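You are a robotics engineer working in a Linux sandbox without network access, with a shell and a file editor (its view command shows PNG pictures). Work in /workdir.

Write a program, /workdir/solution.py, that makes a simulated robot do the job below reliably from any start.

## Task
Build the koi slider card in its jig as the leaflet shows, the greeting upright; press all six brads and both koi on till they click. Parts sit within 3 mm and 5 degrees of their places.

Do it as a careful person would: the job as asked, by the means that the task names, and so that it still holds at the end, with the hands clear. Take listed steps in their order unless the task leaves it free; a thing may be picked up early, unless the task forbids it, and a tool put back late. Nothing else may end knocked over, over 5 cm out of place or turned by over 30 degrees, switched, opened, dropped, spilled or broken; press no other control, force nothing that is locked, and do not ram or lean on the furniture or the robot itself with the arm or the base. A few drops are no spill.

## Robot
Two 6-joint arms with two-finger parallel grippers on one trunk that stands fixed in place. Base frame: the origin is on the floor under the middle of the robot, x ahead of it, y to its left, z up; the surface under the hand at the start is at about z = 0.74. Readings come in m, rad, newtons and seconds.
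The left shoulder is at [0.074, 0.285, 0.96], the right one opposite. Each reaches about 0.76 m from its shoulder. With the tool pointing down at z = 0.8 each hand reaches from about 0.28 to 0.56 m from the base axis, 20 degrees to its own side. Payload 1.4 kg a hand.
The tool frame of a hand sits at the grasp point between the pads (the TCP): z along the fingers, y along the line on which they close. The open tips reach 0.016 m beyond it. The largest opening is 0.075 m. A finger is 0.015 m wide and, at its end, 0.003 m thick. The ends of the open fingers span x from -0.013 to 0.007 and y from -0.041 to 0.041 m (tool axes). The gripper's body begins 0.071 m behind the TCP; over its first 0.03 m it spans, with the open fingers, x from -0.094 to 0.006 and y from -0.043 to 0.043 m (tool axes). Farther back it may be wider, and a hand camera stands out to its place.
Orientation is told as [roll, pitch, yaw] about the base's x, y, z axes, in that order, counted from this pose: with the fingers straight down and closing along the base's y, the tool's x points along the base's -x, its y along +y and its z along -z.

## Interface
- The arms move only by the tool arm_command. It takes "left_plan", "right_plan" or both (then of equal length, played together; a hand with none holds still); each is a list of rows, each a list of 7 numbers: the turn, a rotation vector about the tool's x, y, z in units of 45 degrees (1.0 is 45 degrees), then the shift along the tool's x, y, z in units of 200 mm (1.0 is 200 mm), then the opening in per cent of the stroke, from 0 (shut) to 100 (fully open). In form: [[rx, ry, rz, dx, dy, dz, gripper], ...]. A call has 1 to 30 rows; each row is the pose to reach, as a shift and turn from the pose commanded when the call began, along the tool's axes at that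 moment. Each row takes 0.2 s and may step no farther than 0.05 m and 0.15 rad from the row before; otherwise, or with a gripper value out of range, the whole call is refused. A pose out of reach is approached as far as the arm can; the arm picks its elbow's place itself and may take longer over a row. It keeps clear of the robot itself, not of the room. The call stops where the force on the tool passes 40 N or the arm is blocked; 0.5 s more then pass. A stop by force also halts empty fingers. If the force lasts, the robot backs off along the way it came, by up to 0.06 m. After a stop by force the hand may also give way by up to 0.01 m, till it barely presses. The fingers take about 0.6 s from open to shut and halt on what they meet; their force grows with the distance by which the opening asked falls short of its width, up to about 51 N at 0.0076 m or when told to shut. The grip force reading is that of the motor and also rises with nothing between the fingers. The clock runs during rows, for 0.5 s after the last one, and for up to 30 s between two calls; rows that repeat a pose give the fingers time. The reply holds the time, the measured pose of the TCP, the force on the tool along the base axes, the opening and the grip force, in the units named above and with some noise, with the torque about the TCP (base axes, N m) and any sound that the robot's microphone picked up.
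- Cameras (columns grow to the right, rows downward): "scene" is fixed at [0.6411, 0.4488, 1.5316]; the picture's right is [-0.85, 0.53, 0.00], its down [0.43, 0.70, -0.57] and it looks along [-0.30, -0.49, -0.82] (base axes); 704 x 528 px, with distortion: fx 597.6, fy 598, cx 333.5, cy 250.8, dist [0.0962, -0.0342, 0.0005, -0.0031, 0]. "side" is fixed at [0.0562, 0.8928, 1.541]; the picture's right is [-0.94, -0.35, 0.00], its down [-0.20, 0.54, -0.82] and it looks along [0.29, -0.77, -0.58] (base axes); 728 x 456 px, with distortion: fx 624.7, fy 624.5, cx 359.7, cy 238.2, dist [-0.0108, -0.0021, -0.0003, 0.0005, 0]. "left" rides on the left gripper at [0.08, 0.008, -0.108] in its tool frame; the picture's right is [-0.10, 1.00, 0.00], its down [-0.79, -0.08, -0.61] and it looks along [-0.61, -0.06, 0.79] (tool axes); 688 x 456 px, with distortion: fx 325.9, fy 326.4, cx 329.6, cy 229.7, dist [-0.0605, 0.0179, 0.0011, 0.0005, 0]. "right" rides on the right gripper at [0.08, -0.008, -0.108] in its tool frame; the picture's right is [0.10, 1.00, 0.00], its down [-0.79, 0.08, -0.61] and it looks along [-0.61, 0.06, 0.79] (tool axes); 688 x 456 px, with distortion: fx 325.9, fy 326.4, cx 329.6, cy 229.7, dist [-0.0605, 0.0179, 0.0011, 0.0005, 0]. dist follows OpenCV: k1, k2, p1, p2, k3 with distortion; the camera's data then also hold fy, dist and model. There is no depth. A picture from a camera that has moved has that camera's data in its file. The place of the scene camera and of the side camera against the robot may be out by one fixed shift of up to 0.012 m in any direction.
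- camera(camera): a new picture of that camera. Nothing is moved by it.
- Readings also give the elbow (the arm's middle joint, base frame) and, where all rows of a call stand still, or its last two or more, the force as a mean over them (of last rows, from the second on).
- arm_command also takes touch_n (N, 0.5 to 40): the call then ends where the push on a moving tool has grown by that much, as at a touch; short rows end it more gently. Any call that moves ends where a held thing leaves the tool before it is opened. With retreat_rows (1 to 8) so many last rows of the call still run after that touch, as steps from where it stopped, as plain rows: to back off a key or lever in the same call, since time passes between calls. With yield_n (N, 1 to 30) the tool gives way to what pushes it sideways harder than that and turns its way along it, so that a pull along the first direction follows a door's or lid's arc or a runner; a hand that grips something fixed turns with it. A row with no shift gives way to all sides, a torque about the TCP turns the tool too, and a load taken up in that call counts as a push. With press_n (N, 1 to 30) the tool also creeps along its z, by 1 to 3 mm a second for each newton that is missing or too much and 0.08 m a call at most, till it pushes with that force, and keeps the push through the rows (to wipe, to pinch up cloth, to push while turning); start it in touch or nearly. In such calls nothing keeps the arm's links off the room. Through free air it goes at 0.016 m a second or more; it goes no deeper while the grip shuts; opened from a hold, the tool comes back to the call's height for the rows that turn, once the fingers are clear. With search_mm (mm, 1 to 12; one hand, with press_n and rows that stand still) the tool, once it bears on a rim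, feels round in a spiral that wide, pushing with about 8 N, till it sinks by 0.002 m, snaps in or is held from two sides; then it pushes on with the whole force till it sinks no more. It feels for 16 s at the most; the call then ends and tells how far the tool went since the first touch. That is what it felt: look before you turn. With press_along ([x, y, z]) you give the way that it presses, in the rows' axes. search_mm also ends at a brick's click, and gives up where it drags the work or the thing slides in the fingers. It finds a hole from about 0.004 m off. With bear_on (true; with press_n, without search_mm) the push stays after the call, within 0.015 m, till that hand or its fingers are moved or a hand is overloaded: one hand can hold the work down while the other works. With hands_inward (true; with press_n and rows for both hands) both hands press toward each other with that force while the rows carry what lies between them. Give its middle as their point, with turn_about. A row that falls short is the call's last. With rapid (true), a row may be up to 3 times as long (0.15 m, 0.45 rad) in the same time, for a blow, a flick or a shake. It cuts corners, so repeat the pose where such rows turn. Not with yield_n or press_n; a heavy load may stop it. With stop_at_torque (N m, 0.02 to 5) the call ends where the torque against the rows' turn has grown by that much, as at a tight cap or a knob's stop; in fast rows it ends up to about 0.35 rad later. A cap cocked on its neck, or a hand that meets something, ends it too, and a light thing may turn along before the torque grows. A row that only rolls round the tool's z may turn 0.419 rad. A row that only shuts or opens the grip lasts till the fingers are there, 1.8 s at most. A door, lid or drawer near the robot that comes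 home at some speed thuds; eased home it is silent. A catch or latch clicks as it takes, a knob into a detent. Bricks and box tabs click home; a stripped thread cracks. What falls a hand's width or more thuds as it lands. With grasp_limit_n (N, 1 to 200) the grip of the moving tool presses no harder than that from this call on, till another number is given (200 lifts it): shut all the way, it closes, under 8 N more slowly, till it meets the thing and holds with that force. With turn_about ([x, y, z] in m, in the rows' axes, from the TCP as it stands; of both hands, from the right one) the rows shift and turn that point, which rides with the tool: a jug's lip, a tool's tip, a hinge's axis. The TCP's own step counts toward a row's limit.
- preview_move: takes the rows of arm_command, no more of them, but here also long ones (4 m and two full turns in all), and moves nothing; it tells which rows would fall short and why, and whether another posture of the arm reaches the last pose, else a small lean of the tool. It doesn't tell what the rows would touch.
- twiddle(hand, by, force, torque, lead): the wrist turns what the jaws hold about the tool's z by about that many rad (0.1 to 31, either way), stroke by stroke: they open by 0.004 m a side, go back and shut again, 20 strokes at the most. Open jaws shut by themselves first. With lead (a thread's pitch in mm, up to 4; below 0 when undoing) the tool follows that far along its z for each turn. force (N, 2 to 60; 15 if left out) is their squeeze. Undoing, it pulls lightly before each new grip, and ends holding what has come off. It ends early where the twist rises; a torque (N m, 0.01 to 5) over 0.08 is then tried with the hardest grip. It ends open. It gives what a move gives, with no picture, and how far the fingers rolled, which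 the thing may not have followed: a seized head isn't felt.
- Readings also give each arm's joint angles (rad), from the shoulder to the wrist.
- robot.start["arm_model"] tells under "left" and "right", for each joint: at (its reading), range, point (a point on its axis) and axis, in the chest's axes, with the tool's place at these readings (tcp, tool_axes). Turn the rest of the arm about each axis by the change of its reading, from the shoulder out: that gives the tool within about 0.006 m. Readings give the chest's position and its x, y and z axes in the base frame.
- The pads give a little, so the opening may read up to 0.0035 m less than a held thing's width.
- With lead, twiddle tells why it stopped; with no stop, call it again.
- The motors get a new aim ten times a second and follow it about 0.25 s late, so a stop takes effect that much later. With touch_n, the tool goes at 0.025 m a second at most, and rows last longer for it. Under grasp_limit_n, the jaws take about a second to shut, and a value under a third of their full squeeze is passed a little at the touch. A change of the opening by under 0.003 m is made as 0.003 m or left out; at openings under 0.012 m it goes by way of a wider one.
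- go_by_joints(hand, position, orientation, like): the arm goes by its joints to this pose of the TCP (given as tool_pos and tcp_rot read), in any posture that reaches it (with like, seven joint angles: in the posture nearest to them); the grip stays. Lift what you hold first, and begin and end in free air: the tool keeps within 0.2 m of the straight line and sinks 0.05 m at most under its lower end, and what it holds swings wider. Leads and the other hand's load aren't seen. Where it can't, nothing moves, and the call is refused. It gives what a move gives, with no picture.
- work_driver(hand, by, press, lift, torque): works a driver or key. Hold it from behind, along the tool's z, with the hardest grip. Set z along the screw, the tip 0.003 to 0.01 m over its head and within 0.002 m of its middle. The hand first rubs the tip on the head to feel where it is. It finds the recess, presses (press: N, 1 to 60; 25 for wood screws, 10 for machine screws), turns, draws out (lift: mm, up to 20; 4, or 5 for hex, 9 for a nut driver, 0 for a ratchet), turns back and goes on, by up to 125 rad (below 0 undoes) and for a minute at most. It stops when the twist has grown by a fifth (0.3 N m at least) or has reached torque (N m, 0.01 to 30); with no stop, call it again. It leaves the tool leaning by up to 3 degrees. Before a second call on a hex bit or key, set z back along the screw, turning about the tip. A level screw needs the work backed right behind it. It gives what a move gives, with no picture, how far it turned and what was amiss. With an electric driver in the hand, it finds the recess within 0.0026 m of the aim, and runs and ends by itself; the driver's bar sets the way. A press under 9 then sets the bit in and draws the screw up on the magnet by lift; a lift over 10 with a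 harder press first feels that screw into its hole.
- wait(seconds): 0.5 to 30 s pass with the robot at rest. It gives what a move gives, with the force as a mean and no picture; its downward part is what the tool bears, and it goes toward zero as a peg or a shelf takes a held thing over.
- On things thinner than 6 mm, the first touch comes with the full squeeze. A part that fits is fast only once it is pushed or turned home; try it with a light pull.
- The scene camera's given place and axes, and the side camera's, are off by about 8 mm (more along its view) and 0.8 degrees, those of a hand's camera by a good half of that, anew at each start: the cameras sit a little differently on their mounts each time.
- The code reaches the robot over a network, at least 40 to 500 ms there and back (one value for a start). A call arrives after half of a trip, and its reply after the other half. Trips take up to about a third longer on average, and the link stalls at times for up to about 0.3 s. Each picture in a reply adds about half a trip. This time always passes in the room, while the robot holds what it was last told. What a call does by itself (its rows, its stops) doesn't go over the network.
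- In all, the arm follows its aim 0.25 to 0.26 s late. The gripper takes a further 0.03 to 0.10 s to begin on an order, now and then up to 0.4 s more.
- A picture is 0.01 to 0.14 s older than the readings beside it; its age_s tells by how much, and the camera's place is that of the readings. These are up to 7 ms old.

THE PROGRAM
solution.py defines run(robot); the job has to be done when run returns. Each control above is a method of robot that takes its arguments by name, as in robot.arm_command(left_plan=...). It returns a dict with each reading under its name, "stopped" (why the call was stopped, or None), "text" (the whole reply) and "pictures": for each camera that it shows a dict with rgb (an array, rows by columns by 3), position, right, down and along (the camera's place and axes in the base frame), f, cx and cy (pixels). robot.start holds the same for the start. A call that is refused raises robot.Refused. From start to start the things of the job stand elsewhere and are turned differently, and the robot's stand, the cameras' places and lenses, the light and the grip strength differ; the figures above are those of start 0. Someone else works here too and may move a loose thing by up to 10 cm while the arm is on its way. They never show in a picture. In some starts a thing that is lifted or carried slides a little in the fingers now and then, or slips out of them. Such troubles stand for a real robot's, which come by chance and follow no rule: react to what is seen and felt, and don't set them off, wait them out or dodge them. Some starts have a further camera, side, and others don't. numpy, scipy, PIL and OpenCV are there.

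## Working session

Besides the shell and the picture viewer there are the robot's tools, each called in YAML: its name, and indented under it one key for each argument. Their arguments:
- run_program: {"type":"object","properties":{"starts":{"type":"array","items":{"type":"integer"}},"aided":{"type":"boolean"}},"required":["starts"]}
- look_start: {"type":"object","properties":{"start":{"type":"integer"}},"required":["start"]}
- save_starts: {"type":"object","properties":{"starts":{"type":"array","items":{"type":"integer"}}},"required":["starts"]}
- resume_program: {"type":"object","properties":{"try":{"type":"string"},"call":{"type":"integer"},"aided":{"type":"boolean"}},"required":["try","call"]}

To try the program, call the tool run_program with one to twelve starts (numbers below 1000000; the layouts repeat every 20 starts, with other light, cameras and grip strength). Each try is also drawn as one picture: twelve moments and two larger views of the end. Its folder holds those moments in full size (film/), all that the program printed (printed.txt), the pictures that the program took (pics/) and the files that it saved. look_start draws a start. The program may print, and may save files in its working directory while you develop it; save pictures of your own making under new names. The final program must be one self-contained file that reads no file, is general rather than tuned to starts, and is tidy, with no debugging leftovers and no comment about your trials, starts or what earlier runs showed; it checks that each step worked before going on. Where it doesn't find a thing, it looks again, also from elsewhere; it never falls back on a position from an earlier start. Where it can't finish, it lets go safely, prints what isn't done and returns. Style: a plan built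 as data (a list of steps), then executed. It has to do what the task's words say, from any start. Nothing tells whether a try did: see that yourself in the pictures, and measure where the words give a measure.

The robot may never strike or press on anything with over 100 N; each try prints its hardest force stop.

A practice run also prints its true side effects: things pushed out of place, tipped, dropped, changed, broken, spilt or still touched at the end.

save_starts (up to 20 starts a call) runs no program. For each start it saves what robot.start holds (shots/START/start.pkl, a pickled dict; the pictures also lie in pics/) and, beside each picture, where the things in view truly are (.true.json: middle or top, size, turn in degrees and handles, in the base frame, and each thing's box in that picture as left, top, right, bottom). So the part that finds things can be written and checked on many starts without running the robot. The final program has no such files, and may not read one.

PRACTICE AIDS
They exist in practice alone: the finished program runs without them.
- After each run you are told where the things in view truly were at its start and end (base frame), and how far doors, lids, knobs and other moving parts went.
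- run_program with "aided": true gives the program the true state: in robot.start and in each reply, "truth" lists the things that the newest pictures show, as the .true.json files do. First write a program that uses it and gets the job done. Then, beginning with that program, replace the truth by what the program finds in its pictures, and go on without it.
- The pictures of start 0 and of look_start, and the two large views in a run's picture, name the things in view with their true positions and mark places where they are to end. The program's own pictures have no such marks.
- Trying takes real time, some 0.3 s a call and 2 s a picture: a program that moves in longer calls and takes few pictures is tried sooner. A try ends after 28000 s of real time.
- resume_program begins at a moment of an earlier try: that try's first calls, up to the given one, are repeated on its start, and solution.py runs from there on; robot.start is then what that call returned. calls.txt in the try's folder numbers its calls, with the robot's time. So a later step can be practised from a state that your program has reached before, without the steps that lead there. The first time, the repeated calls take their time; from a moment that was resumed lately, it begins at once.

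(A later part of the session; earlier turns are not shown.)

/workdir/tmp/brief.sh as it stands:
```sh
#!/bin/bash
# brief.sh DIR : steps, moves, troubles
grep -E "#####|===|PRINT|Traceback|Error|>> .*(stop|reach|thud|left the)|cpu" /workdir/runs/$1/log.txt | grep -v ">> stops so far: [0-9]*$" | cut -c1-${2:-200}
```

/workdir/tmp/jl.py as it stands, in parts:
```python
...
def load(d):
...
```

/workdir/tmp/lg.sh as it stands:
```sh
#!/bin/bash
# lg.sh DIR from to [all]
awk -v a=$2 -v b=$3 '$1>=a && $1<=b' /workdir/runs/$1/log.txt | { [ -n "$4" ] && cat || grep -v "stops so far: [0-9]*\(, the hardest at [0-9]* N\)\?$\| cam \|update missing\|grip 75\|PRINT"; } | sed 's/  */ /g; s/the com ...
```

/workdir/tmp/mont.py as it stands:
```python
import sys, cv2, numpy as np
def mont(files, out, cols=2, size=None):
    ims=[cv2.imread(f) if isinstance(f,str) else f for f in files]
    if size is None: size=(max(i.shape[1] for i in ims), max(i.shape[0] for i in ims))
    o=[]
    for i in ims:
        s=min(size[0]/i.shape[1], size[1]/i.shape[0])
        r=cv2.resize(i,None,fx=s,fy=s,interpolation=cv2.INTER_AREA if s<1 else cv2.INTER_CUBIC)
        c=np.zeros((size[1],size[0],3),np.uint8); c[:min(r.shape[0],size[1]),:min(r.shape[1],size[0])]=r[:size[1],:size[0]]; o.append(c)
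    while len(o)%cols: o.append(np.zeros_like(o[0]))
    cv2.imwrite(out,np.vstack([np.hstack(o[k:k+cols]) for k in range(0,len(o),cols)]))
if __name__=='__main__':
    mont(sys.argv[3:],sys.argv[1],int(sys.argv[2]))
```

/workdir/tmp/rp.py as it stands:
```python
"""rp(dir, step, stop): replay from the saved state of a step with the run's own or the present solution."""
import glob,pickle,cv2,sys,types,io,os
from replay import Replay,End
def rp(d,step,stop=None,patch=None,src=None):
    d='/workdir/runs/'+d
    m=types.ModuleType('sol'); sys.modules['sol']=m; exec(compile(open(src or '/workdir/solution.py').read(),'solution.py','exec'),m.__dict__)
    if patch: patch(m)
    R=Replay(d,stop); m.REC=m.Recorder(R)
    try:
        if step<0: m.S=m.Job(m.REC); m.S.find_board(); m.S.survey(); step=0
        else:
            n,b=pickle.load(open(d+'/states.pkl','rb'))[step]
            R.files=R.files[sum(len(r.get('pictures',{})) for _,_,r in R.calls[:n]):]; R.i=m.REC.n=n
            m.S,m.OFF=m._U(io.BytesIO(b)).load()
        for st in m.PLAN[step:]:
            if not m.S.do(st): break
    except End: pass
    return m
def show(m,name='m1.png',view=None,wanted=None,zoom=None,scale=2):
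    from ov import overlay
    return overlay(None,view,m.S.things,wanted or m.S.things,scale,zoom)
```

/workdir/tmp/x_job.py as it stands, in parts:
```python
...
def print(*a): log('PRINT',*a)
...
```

```bash
cd /workdir; tmp/brief.sh 043_start223 190 | head -70
```

```text
 44 ##### step 0 strip on the far pins
 44 === strip right at [-23.5 -245.8 10 0 0 0.1] SEAT cost 2.69 grip [-27.9 -231.2 21.5 20.6 28.4 -79.8] seat [44 0 3 0 0 0] release [39.6 14.6 14.5 20.6 28.4 -79.9] 3.8s
 86 ##### step 1 strip on the middle pins
 86 === strip right at [25 -245.2 10 0 0 0.2] SEAT cost 1.93 grip [21.2 -270.8 23.4 -14.9 -19.4 95.2] seat [0 0 3 0 0 0] release [-3.8 -25.6 16.4 -14.9 -19.4 95] 5.9s
121 ##### step 2 strip on the near pins
121 === strip right at [73.4 -245 10 0 0 0.2] SHOVE cost -4.24 grip [87.2 -245 21.6 0 -40 0.2] seat [3.4 -245.2 10 0 0 0.2] release [17.2 -245.1 21.6 0 -40 0.2] 1.5s
152 === strip right at [4.7 -244.4 10 0 0 -1] SEAT cost 1.30 grip [2.6 -267.7 24.8 -6.1 -9.9 90.1] seat [-44 0 3 0 0 0] release [-45.7 -23.3 17.8 -6.1 -9.9 91.1] 1.3s
205 ##### step 3 slider in the far lane
205 === slider right at [-116.9 -39.6 0 0 0 0] SEAT cost 0.98 grip [-122.1 -33.3 21 -16.1 29 97] seat [22 0 3 0 0 30] release [14.3 2.8 24 -16.1 29 127] 4.9s
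390 PRINT lay slider in the far lane: the slider does not go on
412 === slider right at [-117.1 -40.3 0 0 0 0] SEAT cost 1.01 grip [-124.2 -44.4 22.7 0 -40 30] seat [22 0 3 0 0 0] release [14.9 -4.1 25.7 0 -40 30] 4.4s
448 ##### step 4 slider in the near lane
448 === slider right at [-117.3 39.7 0 0 0 0] SEAT cost 0.47 grip [-122.5 45 22.7 0 30 135] seat [-22 0 3 0 0 135] release [-22 -7.4 25.7 0 30 -90] 1.1s
451 PRINT lay slider in the near lane: the slider is not where it was
460 === slider right at [-188.3 12.9 0 0 0 0] SEAT cost 0.45 grip [-189.7 17.9 23.3 0 20 105] seat [-22 0 3 0 0 45] release [-26.5 2.6 26.3 0 20 150] 1.3s
493 ##### step 5 mint band on the far strip
493 === mint band left at [-14 245 10 0 0 -0.2] SET DOWN cost 1.60 grip [-13.9 277.5 25.9 0 -20 -90.2] seat [-140 35 0 0 0 0] release [-140 67.6 15.9 0 -20 -90] 22.3s
533 === mint band right at [-140 35 0 0 0 0] SET DOWN cost 1.61 grip [-140 6.9 16.6 0 0 90] seat [-20 -245 10 0 0 0] release [-20 -273.2 26.6 0 0 90] 6.8s
573 === mint band right at [-20 -245 10 0 0 0] SEAT cost 6.60 grip [-21.6 -310.9 24.9 -6.9 -29.8 93.5] seat [44 0 7 0 -10 0] release [39.9 -65.9 21.4 -18.3 -28.7 99] 4.7s
609 ##### step 6 teal band on the middle strip
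609 === teal band right at [-90.5 245.7 10 0 0 0] SEAT cost 2.42 grip [-92 177.5 22.4 -7.8 -39.7 95] seat [0 0 7 0 0 0] release [-1.5 -68.2 19.4 -7.8 -39.7 95] 7.3s
645 ##### step 7 blue band on the near strip
645 === blue band left at [61.3 245.1 10 0 0 0] SHOVE cost -4.29 grip [88.1 245.1 20.6 0 -40 0] seat [-8.7 245.1 10 0 0 0] release [18.1 245.1 20.6 0 -40 0] 1.2s
678 === blue band left at [-2.8 246.2 10.1 0 0 -0.6] SEAT cost 2.02 grip [-3.7 312.1 23.4 6.9 -29.8 -94] seat [-44 0 7 0 0 0] release [-45.6 65.9 20.3 6.9 -29.8 -93.5] 9.0s
712 ##### step 8 lily pad on the far left pin
712 === lily pad left at [-160.4 -190 10 0 0 0] SEAT cost 1.72 grip [-168.5 -183.5 23.4 0 -50 -38.6] seat [44 74 10 0 0 0] release [35.9 80.5 23.4 0 -50 -38.6] 4.0s
727 PRINT lay lily pad on the far left pin: the board is not in sight
745 === lily pad left at [-160.1 -190.5 10.1 0 0 0] SEAT cost 1.74 grip [-164.6 -181.1 23.5 0 -50 -64.3] seat [44 74 10 0 0 0] release [39.5 83.3 23.4 0 -50 -64.3] 2.8s
747 PRINT lay lily pad on the far left pin: the lily pad is not where it was
758 === lily pad right at [-160.1 -291.2 10 0 0 0] SEAT cost 1.73 grip [-170.2 -293.5 23.4 0 -50 12.9] seat [44 74 10 0 0 0] release [33.9 71.7 23.4 0 -50 12.9] 2.5s
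774 PRINT lay lily pad on the far left pin: the board is not in sight
789 === lily pad right at [-159.8 -290.5 10.1 0 0 0] SEAT cost 1.73 grip [-167.9 -297 23.5 0 -50 38.6] seat [44 74 10 0 0 0] release [35.9 67.5 23.4 0 -50 38.6] 2.5s
805 PRINT lay lily pad on the far left pin: the board is not in sight
821 === lily pad right at [-159.8 -290 10.2 0 0 0] SEAT cost 2.33 grip [-169.8 -292.3 23.6 0 -50 12.9] seat [44 74 10 0 0 0] release [33.9 71.7 23.4 0 -50 12.9] 3.5s
837 PRINT lay lily pad on the far left pin: the board is not in sight
853 === lily pad right at [-159.5 -290.7 10.1 0 0 0] SEAT cost 2.33 grip [-167.6 -297.2 23.6 0 -50 38.6] seat [44 74 10 0 0 0] release [35.9 67.5 23.4 0 -50 38.6] 3.6s
869 PRINT lay lily pad on the far left pin: the board is not in sight
885 === lily pad right at [-159.4 -291.2 10.1 0 0 0] SEAT cost 2.49 grip [-163.9 -300.5 23.5 0 -50 64.3] seat [44 74 10 0 0 0] release [39.5 64.7 23.4 0 -50 64.3] 3.7s
907 PRINT lay lily pad on the far left pin: the board is not in sight
926 === lily pad left at [-160 -200.7 8 0 0 0] SEAT cost 2.80 grip [-164.5 -191.3 21.4 0 -50 -64.3] seat [44 74 10 0 0 0] release [39.5 83.3 23.4 0 -50 -64.3] 4.1s
930 PRINT lay lily pad on the far left pin: the lily pad is not where it was
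940 === lily pad right at [-152.2 -284.7 8 0 0 0] SEAT cost 2.93 grip [-160.3 -291.2 21.4 0 -50 38.6] seat [44 74 10 0 0 0] release [35.9 67.5 23.4 0 -50 38.6] 3.7s
942 PRINT lay lily pad on the far left pin: the lily pad is not where it was
950 === lily pad right at [-160.2 -199.2 10 0 0 0] SEAT cost 2.87 grip [-164.6 -208.6 23.4 0 -50 64.3] seat [44 74 10 0 0 0] release [39.5 64.7 23.4 0 -50 64.3] 3.4s
952 PRINT lay lily pad on the far left pin: the lily pad is not where it was
960 === lily pad left at [-160.1 -199.7 8 0 0 0] SEAT cost 3.16 grip [-164.6 -190.4 21.4 0 -50 -64.3] seat [44 74 10 0 0 0] release [39.5 83.3 23.4 0 -50 -64.3] 3.6s
964 PRINT lay lily pad on the far left pin: the lily pad is not where it was
974 === lily pad right at [-152.4 -284.7 8 0 0 0] SEAT cost 3.29 grip [-160.5 -291.2 21.4 0 -50 38.6] seat [44 74 10 0 0 0] release [35.9 67.5 23.4 0 -50 38.6] 3.8s
976 PRINT lay lily pad on the far left pin: the lily pad is not where it was
984 === lily pad right at [-160.1 -199.4 10 0 0 0] SEAT cost 3.23 grip [-164.6 -208.7 23.4 0 -50 64.3] seat [44 74 10 0 0 0] release [39.5 64.7 23.4 0 -50 64.3] 4.4s
986 PRINT lay lily pad on the far left pin: the lily pad is not where it was
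994 === lily pad left at [-160 -199.4 8 0 0 0] SEAT cost 3.52 grip [-164.5 -190.1 21.4 0 -50 -64.3] seat [44 74 10 0 0 0] release [39.5 83.3 23.4 0 -50 -64.3] 4.4s
998 PRINT lay lily pad on the far left pin: the lily pad is not where it was
1000 PRINT not done: lay lily pad on the far left pin
1000 PRINT not done: lay lily pad on the far right pin
1000 PRINT not done: lay banner on the near pins
1000 PRINT not done: press brad on the far left pin
1000 PRINT not done: press brad on the far right pin
1000 PRINT not done: press brad on the middle left pin
1000 PRINT not done: press brad on the middle right pin
1000 PRINT not done: press brad on the near left pin
1000 PRINT not done: press brad on the near right pin
1000 PRINT not done: press koi on the far slider
1000 PRINT not done: press koi on the near slider
1000 PRINT not done: straighten koi on the far slider
1000 PRINT not done: straighten koi on the near slider
1000 cpu 200 real 1378
```

```bash
cd /workdir; tmp/lg.sh 043_start223 573 730; cat tmp/vw.py tmp/st.py tmp/rd.py
```

```text
573 === mint band right at [-20 -245 10 0 0 0] SEAT cost 6.60 grip [-21.6 -310.9 24.9 -6.9 -29.8 93.5] seat [44 0 7 0 -10 0] release [39.9 -65.9 21.4 
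575 fit mint band seen 114 sup 0.86 [-19.6 -244.7 10.1 0 0 0.4] mv [0.4 0.3 0.1 -0.5 0 6.2] T [-0.4 -0.3 -0.1] y-90 t0
580 lower left -0.8 calls 5 miss [-0.1 0.4 0.8 0.1 0.3 -1.9] lag 6.1 Fz -0.2
581 fit mint band seen 97 sup 0.91 [-19.6 -244.5 10.2 -0.1 0 0.5] mv [0 0.1 0.1 -0.6 0 2.2] T [-0.4 -0.5 -0.2] y-90 t0
585 lower left 0.0 calls 4 miss [-0.4 0.1 0 -2.1 3.3 1.4] lag 4.8 Fz 0.7
586 grip 0 width 40.8 force 28.4
587 fit mint band seen 71 sup 0.80 [-19.9 -244.4 11.8 -0.1 0 0] mv [-0.3 0.1 0.6 -0.4 0.4 -9.1] T [-0.1 0.4 0.2] y-90 t1
591 fit mint band seen 71 sup 0.96 [43.6 -1.6 54.1 0.4 -9.8 0.4] mv [-0.1 0 0 1.2 0.4 1.3] T [0.6 -0.4 0.9] y-90 t9
597 lower left -0.4 calls 6 miss [0 0 0.4 0.9 -3.6 7] lag 4.8 Fz 0.7
598 fit mint band seen 70 sup 0.87 [44.3 0 28.7 0 -9.8 -0.4] mv [0 0 0.1 1.1 0.3 0.2] T [0.9 0 1.3] y-91 t9
605 lower left 0.2 calls 7 miss [0.5 -0.3 -0.2 -0.9 6 1.3] lag 4.6 Fz 1.1
606 grip 50.800000000000004 width 50.7 force 0.1
609 fit mint band seen 89 sup 0.73 [44.9 -0.2 7 0 0 0.1] mv [0.9 -0.2 0 -0.3 0 1.2] T [0.1 0.2 0] y-90 t0
609 ##### step 6 teal band on the middle strip
609 === teal band right at [-90.5 245.7 10 0 0 0] SEAT cost 2.42 grip [-92 177.5 22.4 -7.8 -39.7 95] seat [0 0 7 0 0 0] release [-1.5 -68.2 19.4 -7.8 
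611 fit teal band seen 104 sup 0.87 [-90.4 245.6 10 0 0 0] mv [0.1 -0.2 0.1 0.3 0 -0.9] T [0.4 -0.6 0] y-90 t0
615 lower left 0.1 calls 4 miss [-0.3 -0.1 -0.1 -1.2 4.1 -0.6] lag 6.8 Fz 0.6
616 fit teal band seen 98 sup 0.88 [-90.2 245.2 10 0 0 0.1] mv [0.2 -0.3 0 0 0 1.6] T [0.2 -0.2 0] y-90 t0
620 lower left 0.0 calls 4 miss [-0.6 0.1 0 0.6 -0.4 -0.5] lag 4.8 Fz -0.1
621 grip 0 width 41.1 force 29.5
622 fit teal band seen 74 sup 0.66 [-88.9 245.3 11 0.1 0 -0.2] mv [1.3 0.1 0 1.5 -0.3 -4.8] T [-0.1 0.7 1] y-90 t2
626 fit teal band seen 71 sup 0.76 [-0.5 -1.2 46 -0.2 0.4 0] mv [0.1 0 0.2 0.4 -0.5 -0.9] T [-0.5 0.1 0] y-90 t2
632 lower left -0.2 calls 6 miss [-0.9 0.5 0.2 -1 -1.4 7.1] lag 3.8 Fz -0.5
633 fit teal band seen 70 sup 0.79 [1.3 -0.6 28.9 0 0 -0.5] mv [0 0 0.1 -0.7 -0.5 -1.3] T [-0.3 0.6 1.1] y-90 t2
641 lower left 0.4 calls 8 miss [-0.4 -0.8 -0.4 -3.4 0.2 -1.4] lag 5.0 Fz 0.6
642 grip 63.099999999999994 width 63.0 force 0.1
645 fit teal band seen 88 sup 0.92 [-0.2 0.1 7.2 0 0 0] mv [-0.2 0.1 0.2 -0.1 0 -0.3] T [-0.8 0.9 -0.2] y-90 t0
645 ##### step 7 blue band on the near strip
645 === blue band left at [61.3 245.1 10 0 0 0] SHOVE cost -4.29 grip [88.1 245.1 20.6 0 -40 0] seat [-8.7 245.1 10 0 0 0] release [18.1 245.1 20.6 0 
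649 fit blue band seen 113 sup 0.84 [60.8 244.7 10.4 0 0 -0.1] mv [-0.5 -0.4 0.4 0.1 0.2 -0.8] T [-0.8 0.3 -0.4] y-90 t0
653 lower left 0.7 calls 4 miss [0.4 0.6 -0.7 -1.3 3.4 -3.8] lag 5.3 Fz 0.7
654 fit blue band seen 100 sup 0.96 [60.4 244.6 10.7 0 0 0] mv [-0.4 -0.1 0.2 0.4 0.3 1.7] T [-0.4 0.4 -0.7] y-90 t0
658 lower left -0.3 calls 4 miss [0.1 0.1 0.3 -1.3 -3.6 -0.6] lag 4.9 Fz 0.0
670 sweep miss [-6.7 1.2 -3.7 2.4 18.2 0] F [1.6, -0.1, 3.0]
678 === blue band left at [-2.8 246.2 10.1 0 0 -0.6] SEAT cost 2.02 grip [-3.7 312.1 23.4 6.9 -29.8 -94] seat [-44 0 7 0 0 0] release [-45.6 65.9 20.3
680 fit blue band seen 99 sup 0.96 [-2.9 245.8 10.2 0.1 0 -0.4] mv [-0.1 -0.4 0.1 0.5 0 2.8] T [-0.1 0.2 -0.2] y-91 t0
684 lower left -2.0 calls 4 miss [0.6 -0.5 2 2.1 0.5 1.3] lag 3.4 Fz 0.1
685 fit blue band seen 98 sup 0.94 [-2.9 245.8 10.3 0.1 0 -0.5] mv [0 0 0.1 0.6 0 -1.7] T [-0.1 0.2 -0.3] y-91 t0
688 lower left 0.2 calls 3 miss [-1.1 -0.6 -0.2 -0.6 -0.4 -1.6] lag 2.0 Fz -0.1
689 grip 0 width 40.8 force 29.3
690 fit blue band seen 81 sup 0.72 [-2.8 245.8 11.1 0 0 -0.8] mv [0.1 0 -0.1 -2.1 0 -5.1] T [-0.2 0.2 0.9] y-91 t1
694 fit blue band seen 77 sup 0.71 [-42.3 1.9 51.6 -0.4 -0.2 -0.1] mv [0 0 -0.2 -2.6 -0.1 -0.4] T [-0.7 0.1 0.4] y-90 t1
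699 lower left -0.9 calls 5 miss [0 -0.5 0.9 2.8 -1.3 -7.6] lag 3.0 Fz 0.0
700 fit blue band seen 79 sup 0.61 [-43.5 0.6 28.1 -0.3 0.1 0.4] mv [0.1 0.1 -0.2 -1.9 -0.2 -1.3] T [-1.5 -0.6 0.9] y-90 t1
708 lower left 0.6 calls 8 miss [-0.4 0.7 -0.6 2.8 2.2 -1.2] lag 5.3 Fz 0.2
709 grip 70.80000000000001 width 70.8 force 0.0
712 fit blue band seen 91 sup 0.64 [-42.5 -0.5 7.2 0 0 0.3] mv [1.5 -0.5 0.2 0.2 0 4.5] T [-1.5 0.5 -0.2] y-90 t0
712 ##### step 8 lily pad on the far left pin
712 === lily pad left at [-160.4 -190 10 0 0 0] SEAT cost 1.72 grip [-168.5 -183.5 23.4 0 -50 -38.6] seat [44 74 10 0 0 0] release [35.9 80.5 23.4 0 -
714 fit lily pad seen 127 sup 0.90 [-160.2 -190.3 10 0 0 0] mv [0.2 -0.3 0 0 0 0] T [0.2 0.3 0] y-90 t0
717 lower left -1.5 calls 3 miss [0.3 -0.2 1.5 1.2 -0.3 -0.2] lag 5.3 Fz 0.2
718 fit lily pad seen 117 sup 0.89 [-160.1 -190.5 10.1 0 0 0] mv [0.1 -0.1 0.1 0 0 0] T [0.1 0.5 -0.1] y-90 t0
721 lower left -0.2 calls 3 miss [0.7 -0.7 0.2 -7.6 -3.7 -1.4] lag 2.9 Fz 0.7
722 grip 0 width 33.0 force 29.4
723 fit lily pad seen 74 sup 0.73 [-160.1 -190.4 10.5 0 0 0] mv [0 0 -0.6 0 0 0] T [0.1 -0.6 0.5] y-90 t1
730 fit lily pad seen 75 sup 1.00 [-156.5 -191.3 46.2 -0.5 0 0] mv [-0.1 -0.1 0 0 0 0] T [1.5 0.3 -0.2] y-90 t1
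"""vw.py DIR step calls [crop radius px] : overlays of looks as they stand at the next call"""
from rp import *
import numpy as np
from ov import overlay
from mont import mont
d,step,calls=sys.argv[1],int(sys.argv[2]),eval(sys.argv[3]); R=int(sys.argv[4]) if len(sys.argv)>4 else 0; out={}
def patch(m):
    op=m.Arm.picture; state={}
    def pic(self):
        v=op(self); state.update(v=v,n=m.REC.n,a=self); return v
    m.Arm.picture=pic; og=m.Recorder.__getattr__
    def ga(s,name):
        if state.get('n') in calls and state['n'] not in out:
            im=overlay(m,state['v'],m.S.things,None,max(1,200//R) if R else 1,(m.put(state['a'].tool,(0,0,14)),R) if R else None); cv2.putText(im,str(state['n']),(5,20),0,0.7,(0,255,255),2); out[state['n']]=im
        return og(s,name)
    m.Recorder.__getattr__=ga
m=rp(d,step,max(calls)+1,patch,src=None if os.environ.get('NEW') else f'/workdir/runs/{d}/solution.py'); mont([out[c] for c in calls if c in out],'m1.png',3 if R else 2)
if os.environ.get('LOG'): print('\n'.join(l for l in m.LOG if int(l.split()[0]) in calls))
import pickle,sys,types,io,numpy as np
def state(d,step):
    d='/workdir/runs/'+d
    m=types.ModuleType('sol'); sys.modules['sol']=m; exec(compile(open('/workdir/tmp/core.py').read()+open('/workdir/tmp/dev.py').read()+open('/workdir/tmp/x_job.py').read(),'solution.py','exec'),m.__dict__)
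    class R: start=pickle.load(open(d+'/rec.pkl','rb'))[0]; Refused=Exception
    m.REC=m.Recorder(R); n,b=pickle.load(open(d+'/states.pkl','rb'))[step]; m.S,m.OFF=m._U(io.BytesIO(b)).load(); return m
import sys,pickle
d=sys.argv[1]; st,C=pickle.load(open(f'/workdir/runs/{d}/rec.pkl','rb')); s=sys.argv[2]
for i in range(int(sys.argv[3])-1,int(sys.argv[4])):
    n,kw,r=C[i]
    if n!='camera': print(i+1,len(kw.get(s+'_plan',[])),r[s+'_tool_pos'],r[s+'_tcp_rot'],'F',r[s+'_force'],'q',[x for k,x in enumerate(r[s+'_joint angles']) if k!=2],r['stopped'] or '')
```

```bash
cd /workdir; tmp/lg.sh 043_start223 722 810 a | grep -v "stops so far: [0-9]*$" | cut -c1-170; cd tmp; OMP_NUM_THREADS=1 python3 vw.py 043_start223 8 '[723,727,730,774]'
```

```text
722 grip 0 width 33.0 force 29.4
723 fit lily pad seen 74 sup 0.73 [-160.1 -190.4 10.5 0 0 0] mv [0 0 -0.6 0 0 0] T [0.1 -0.6 0.5] y-90 t1
727 PRINT lay lily pad on the far left pin: the board is not in sight
730 cam left seen 331 sup 0.60 model err [-0.1 0.2 -0.1 -0.2 -0.9 0.5] local err [-0.1 0.2 -0.1]
730 fit lily pad seen 75 sup 1.00 [-156.5 -191.3 46.2 -0.5 0 0] mv [-0.1 -0.1 0 0 0 0] T [1.5 0.3 -0.2] y-90 t1
735 lower left -0.2 calls 5 miss [1.3 -0.6 0.2 -3.5 -0.6 0.8] lag 4.3 Fz 0.8
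736 cam left seen 305 sup 0.62 model err [-1.3 0.1 -0.3 -1.8 -4.6 -0.3] local err [-1.2 0 -0.3]
736 fit lily pad seen 74 sup 0.92 [-162.6 -189.9 23.7 0.1 -0.2 -0.1] mv [0 0 0 0 0 0] T [1.6 -0.1 0.3] y-90 t1
742 lower left 3.9 calls 6 miss [-1.9 3.3 -3.9 16.7 12 -1.3] lag 13.4 Fz 0.7
743 grip 59.0 width 58.8 force 0.1
745 grip 75 width 75.0 force 0.0
745 === lily pad left at [-160.1 -190.5 10.1 0 0 0] SEAT cost 1.74 grip [-164.6 -181.1 23.5 0 -50 -64.3] seat [44 74 10 0 0 0] release [39.5 83.3 23.4
747 cam left seen 298 sup 0.68 model err [-1.3 -0.5 -0.5 -1.2 -4 -3.5] local err [-1.3 -0.5 -0.5]
747 fit lily pad seen 127 sup 0.13 [-159.2 -190.1 10.1 0 0 0] mv [0.9 0.4 -0.1 0 0 0] T [-0.8 -8.9 -0.1] y-87 t36
747 update missing ['lily pad']
747 PRINT lay lily pad on the far left pin: the lily pad is not where it was
748 grip 75 width 75.0 force 0.1
750 grip 75 width 75.0 force 0.1
754 cam right seen 249 sup 0.83 model err [-1.3 -0.9 0.2 0 2.8 -2.8] local err [-1.3 -0.9 0.2]
754 update missing ['lily pad']
756 update missing ['lily pad']
758 cam right seen 107 sup 0.75 model err [0.4 -0.3 -0.8 0.1 0.9 3.5] local err [0.4 -0.3 -0.8]
758 update missing []
758 === lily pad right at [-160.1 -291.2 10 0 0 0] SEAT cost 1.73 grip [-170.2 -293.5 23.4 0 -50 12.9] seat [44 74 10 0 0 0] release [33.9 71.7 23.4 0
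760 cam right seen 546 sup 0.53 model err [0.1 -0.3 0.1 0.6 -0.5 -0.7] local err [0.1 -0.3 0.1]
760 fit lily pad seen 127 sup 0.94 [-160.1 -290.7 9.9 0 0 0] mv [0 0.5 -0.1 0 0 0] T [0.1 0.7 0.1] y-90 t0
763 lower left 0.4 calls 3 miss [0.2 -0.4 -0.4 -4.2 -2.1 -1.4] lag 2.8 Fz 0.6
764 cam right seen 511 sup 0.52 model err [0.2 -0.8 0.2 0.8 -0.6 -2] local err [0.2 -0.6 0.1]
764 fit lily pad seen 118 sup 0.93 [-159.8 -290.5 10.1 0 0 0] mv [0.3 0.2 0.2 0 0 0] T [-0.2 0.5 -0.1] y-90 t0
768 lower left -0.3 calls 4 miss [0.8 -0.1 0.3 1.9 -2.7 -1.5] lag 1.7 Fz 0.9
769 grip 0 width 31.5 force 25.2
770 cam right seen 404 sup 0.58 model err [0.2 -0.9 0.2 1.3 -0.6 -2.7] local err [0.1 -0.2 0.1]
770 fit lily pad seen 56 sup 0.89 [-159.9 -290.5 10.4 0 0 0] mv [0 0 -0.7 0 0 0] T [0.9 0.5 0.6] y-94 t0
774 PRINT lay lily pad on the far left pin: the board is not in sight
776 cam right seen 446 sup 0.52 model err [0 0 -0.2 0.7 0.6 -0.2] local err [0 0 -0.2]
776 fit lily pad seen 68 sup 0.97 [-159.1 -290.7 43.5 0.3 0.4 0] mv [0 0 -0.1 0 0 0] T [1.1 0.7 0.5] y-94 t1
781 lower left 0.4 calls 5 miss [-0.2 -0.9 -0.4 -1.6 2.1 -3.8] lag 2.8 Fz 0.3
782 fit lily pad seen 68 sup 0.85 [-159.6 -289.6 24.6 0.1 -0.1 0.2] mv [0 0 0.1 0 0 0] T [1.6 -0.4 0.3] y-94 t1
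786 lower left 0.5 calls 4 miss [1.3 0.1 -0.5 -3.7 -3.5 0.2] lag 1.3 Fz -0.4
787 grip 53.5 width 53.4 force 0.0
789 grip 75 width 75.0 force 0.0
789 === lily pad right at [-159.8 -290.5 10.1 0 0 0] SEAT cost 1.73 grip [-167.9 -297 23.5 0 -50 38.6] seat [44 74 10 0 0 0] release [35.9 67.5 23.4 0
791 fit lily pad seen 127 sup 0.91 [-159.6 -290.3 10.3 0 0 0] mv [0.2 0.3 0.2 0 0 0] T [-0.4 1.3 -0.3] y-94 t0
794 lower left -0.1 calls 3 miss [0.8 0.4 0.1 -1.1 -1.6 -1.4] lag 3.0 Fz 0.4
795 cam right seen 536 sup 0.51 model err [0.1 -0.3 0.2 1.5 0.6 -0.9] local err [0.1 -0.3 0.2]
795 fit lily pad seen 119 sup 0.92 [-159.8 -290 10.2 0 0 0] mv [-0.1 0.3 -0.1 0 0 0] T [-0.2 1 -0.2] y-94 t0
799 lower left 0.6 calls 4 miss [1.3 -0.6 -0.6 1 -3.4 5.7] lag 3.4 Fz 1.3
800 grip 0 width 32.7 force 25.8
801 cam right seen 447 sup 0.53 model err [0 -0.3 0 2 1.3 -0.8] local err [-0.1 0 -0.2]
801 fit lily pad seen 67 sup 0.87 [-159.7 -290.1 10.4 0 0 0] mv [0.1 -0.2 -0.8 0 0 0] T [-0.3 1.1 0.6] y-94 t1
805 PRINT lay lily pad on the far left pin: the board is not in sight
807 cam right seen 504 sup 0.52 model err [0 0 0 1.1 0.9 -0.4] local err [0 0 0]
807 fit lily pad seen 72 sup 0.93 [-158.7 -290.1 44.4 0.3 0.4 0.1] mv [0 0 -0.1 0 0 0] T [-0.3 1.1 0.6] y-94 t2
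```

View /workdir/tmp/m1.png

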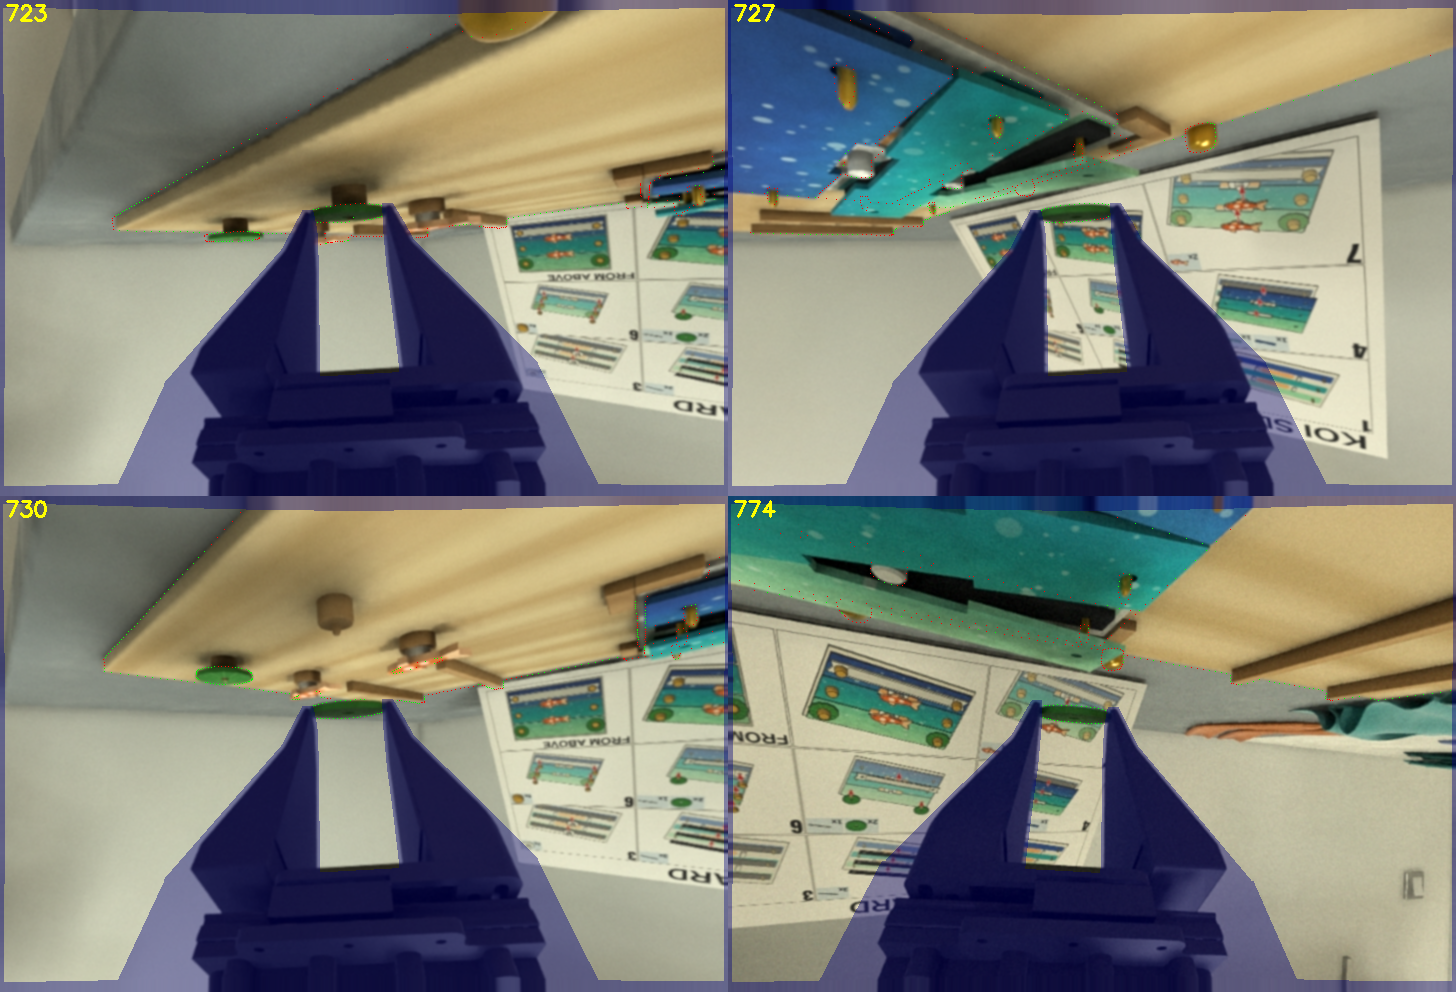

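```bash
cd /workdir; tmp/lg.sh 043_start223 633 714 a | grep -v "stops so far: [0-9]*$" | grep -E " cam |grip|>>" | cut -c1-130; cd tmp; OMP_NUM_THREADS=1 python3 vw.py 043_start223 6 '[633,645,700,712]'; python3 rd.py 043_start223 left 705 712;  python3 rd.py 043_start223 right 639 645
```

```text
633 cam right seen 584 sup 0.53 model err [-0.1 -0.1 -0.1 0.2 -0.1 -0.1] local err [-0.1 -0.1 -0.1]
642 grip 63.099999999999994 width 63.0 force 0.1
644 grip 75 width 75.0 force 0.0
645 cam right seen 671 sup 0.60 model err [0.2 -0.1 -0.1 0.3 -0.2 -0.6] local err [0.3 0 0]
645 === blue band left at [61.3 245.1 10 0 0 0] SHOVE cost -4.29 grip [88.1 245.1 20.6 0 -40 0] seat [-8.7 245.1 10 0 0 0] release
649 cam left seen 180 sup 0.73 model err [0.9 0.2 0.7 -1.3 -1.3 0.4] local err [0.9 0.2 0.7]
654 cam left seen 154 sup 0.82 model err [0.4 0.4 -0.2 -0.3 -0.1 1.1] local err [0.1 0.2 -0.5]
674 cam left seen 282 sup 0.67 model err [0.4 0.5 0.2 0.8 -0.9 1.5] local err [0.4 0.5 0.2]
676 cam left seen 161 sup 0.81 model err [-0.7 -0.2 -0.3 -0.8 2.2 0.1] local err [-0.7 -0.2 -0.3]
678 cam left seen 96 sup 0.98 model err [0 0 0 -0.4 0.4 0] local err [0 0 0]
678 === blue band left at [-2.8 246.2 10.1 0 0 -0.6] SEAT cost 2.02 grip [-3.7 312.1 23.4 6.9 -29.8 -94] seat [-44 0 7 0 0 0] rele
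680 cam left seen 520 sup 0.70 model err [0.2 0.1 0.1 -0.8 -0.1 -0.4] local err [0.2 0.1 0.1]
685 cam left seen 525 sup 0.73 model err [0 0.3 -0.1 -0.4 0.2 -0.7] local err [-0.1 0.2 -0.2]
689 grip 0 width 40.8 force 29.3
690 cam left seen 409 sup 0.70 model err [0 0.5 -0.2 -0.4 -0.1 -0.6] local err [0 0.3 -0.1]
694 cam left seen 565 sup 0.53 model err [1.3 1.4 -0.3 0.1 -3.3 1.9] local err [1.3 1.4 -0.3]
709 grip 70.80000000000001 width 70.8 force 0.0
711 grip 75 width 74.7 force 0.0
712 === lily pad left at [-160.4 -190 10 0 0 0] SEAT cost 1.72 grip [-168.5 -183.5 23.4 0 -50 -38.6] seat [44 74 10 0 0 0] release
714 cam left seen 407 sup 0.59 model err [-0.5 0.3 -0.4 -0.2 -1 -0.5] local err [-0.5 0.3 -0.4]
705 3 [0.5417, 0.0073, 0.7797] [0.138, -0.534, -1.665] F [0.4, 0.5, 0.6] q [0.487, 1.098, 0.983, 0.703, 1.145, -1.063] 
706 3 [0.5413, 0.0071, 0.7773] [0.14, -0.534, -1.667] F [0.8, 0.0, -0.2] q [0.487, 1.098, 0.991, 0.693, 1.145, -1.063] 
707 3 [0.5413, 0.0072, 0.7766] [0.14, -0.534, -1.667] F [-2.1, 1.0, 0.7] q [0.487, 1.1, 0.991, 0.691, 1.145, -1.063] 
708 3 [0.5418, 0.0067, 0.7754] [0.142, -0.536, -1.667] F [0.1, -0.2, 0.2] q [0.487, 1.101, 0.993, 0.686, 1.145, -1.063] 
709 1 [0.5354, 0.0074, 0.7744] [0.117, -0.541, -1.658] F [-2.0, 0.8, 2.2] q [0.487, 1.093, 1.014, 0.689, 1.131, -1.061] 
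710 4 [0.536, 0.0072, 0.8134] [0.112, -0.539, -1.657] F [2.5, -1.4, -1.1] q [0.487, 1.049, 0.935, 0.815, 1.131, -1.063] 
711 1 [0.5365, 0.0073, 0.812] [0.117, -0.541, -1.658] F [1.7, 0.2, 0.1] q [0.487, 1.049, 0.944, 0.803, 1.131, -1.061] 
639 3 [0.5844, -0.1245, 0.7758] [-0.089, -0.733, 1.586] F [0.6, 0.5, 0.3] q [0.188, 1.133, 0.969, 0.775, 0.874, -1.267] 
640 3 [0.5846, -0.1243, 0.7747] [-0.091, -0.733, 1.589] F [-0.5, 0.8, 0.5] q [0.188, 1.134, 0.972, 0.77, 0.874, -1.267] 
641 3 [0.5845, -0.1241, 0.7742] [-0.091, -0.733, 1.589] F [0.9, 1.0, 0.6] q [0.188, 1.134, 0.974, 0.766, 0.874, -1.267] 
642 1 [0.5819, -0.1232, 0.7744] [-0.078, -0.738, 1.579] F [1.7, 0.4, 1.6] q [0.188, 1.131, 0.981, 0.77, 0.869, -1.264] 
643 4 [0.5803, -0.1241, 0.8092] [-0.07, -0.737, 1.573] F [0.9, 0.0, -0.3] q [0.188, 1.079, 0.937, 0.871, 0.869, -1.264] 
644 1 [0.5803, -0.1243, 0.8097] [-0.068, -0.742, 1.571] F [-1.4, 0.0, -0.6] q [0.187, 1.079, 0.937, 0.873, 0.864, -1.264] 
```

View /workdir/tmp/m1.png

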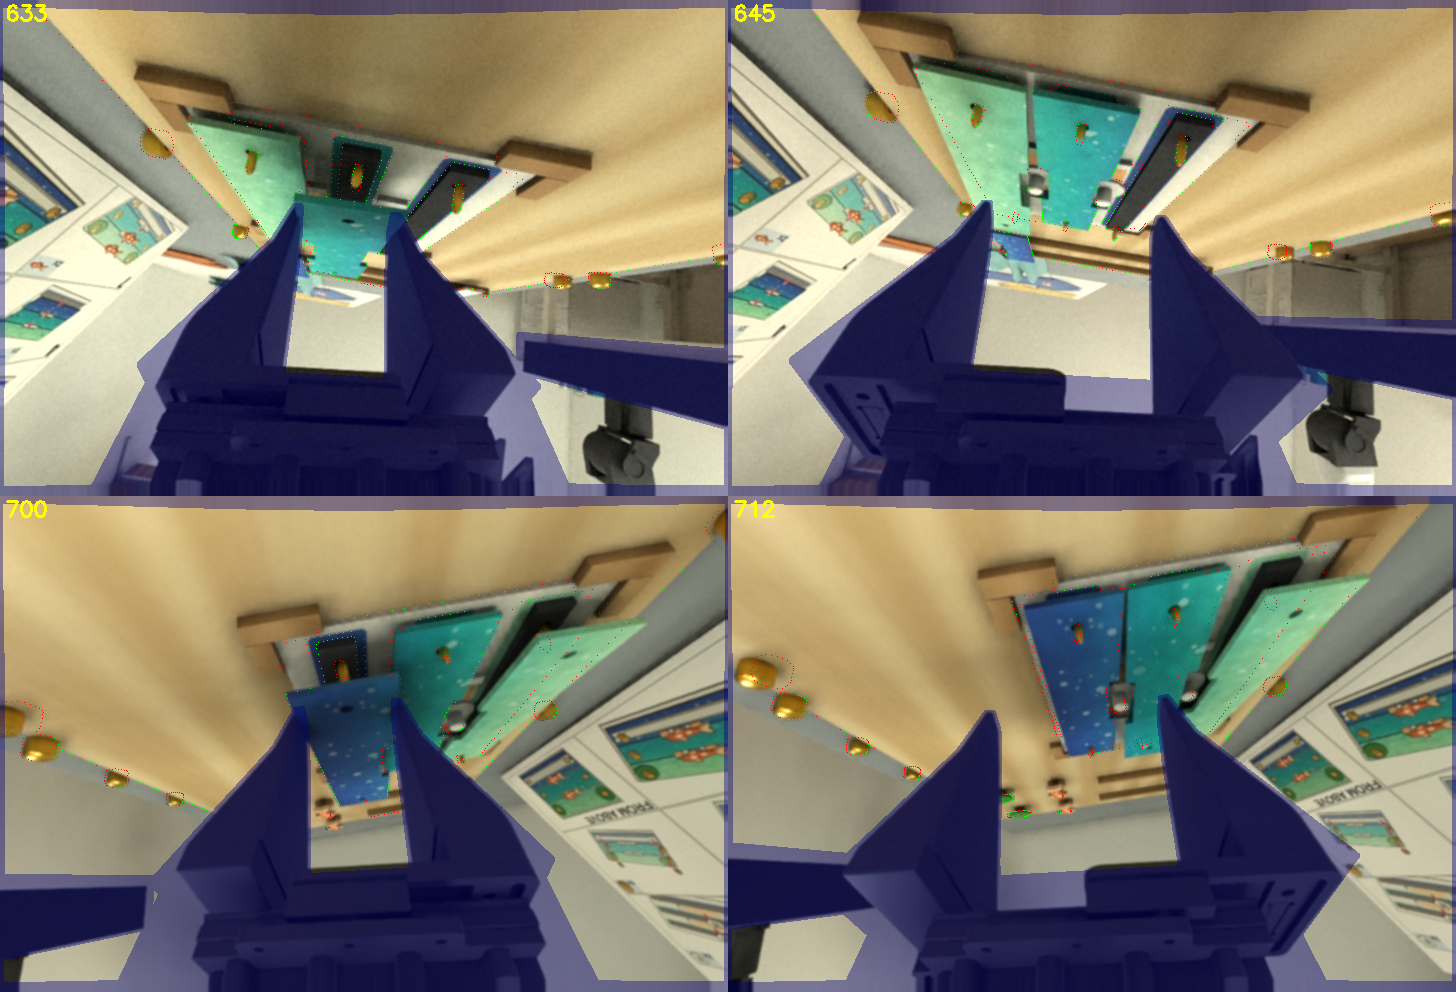

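```bash
cd /workdir/tmp; OMP_NUM_THREADS=1 python3 vw.py 043_start223 6 '[649,674,678,694]'; python3 - <<'E'
import pickle
st,C=pickle.load(open('/workdir/runs/043_start223/rec.pkl','rb'))
last=None
for i in range(640,713):
    n,kw,r=C[i]
    t=[(x['name'][:12],x['centre'],x.get('yaw'),x.get('tilt')) for x in r.get('truth') or [] if 'mint' in x['name'] or 'teal' in x['name']]
    if t and t!=last: print(i+1,n,list(kw)[:1],t); last=t
    if r.get('heard'): print(i+1,r['heard'])
E
```

```text
641 arm_command ['right_plan'] [('mint green i', [0.632, -0.055, 0.759], -90.0, 4), ('teal inked b', [0.587, -0.054, 0.765], -90.0, 2)]
642 arm_command ['right_plan'] [('mint green i', [0.634, -0.055, 0.766], -92.0, 17), ('teal inked b', [0.586, -0.054, 0.757], -90.0, 0)]
643 arm_command ['right_plan'] [('mint green i', [0.634, -0.055, 0.764], -92.0, 4), ('teal inked b', [0.586, -0.054, 0.757], -90.0, 0)]
708 arm_command ['left_plan'] [('mint green i', [0.634, -0.055, 0.764], -92.0, 4), ('teal inked b', [0.586, -0.054, 0.758], -90.0, 3)]
709 arm_command ['left_plan'] [('mint green i', [0.635, -0.056, 0.764], -92.0, 4), ('teal inked b', [0.591, -0.054, 0.764], -88.0, 13)]
710 arm_command ['left_plan'] [('mint green i', [0.635, -0.056, 0.764], -92.0, 5), ('teal inked b', [0.59, -0.054, 0.762], -88.0, 3)]
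```

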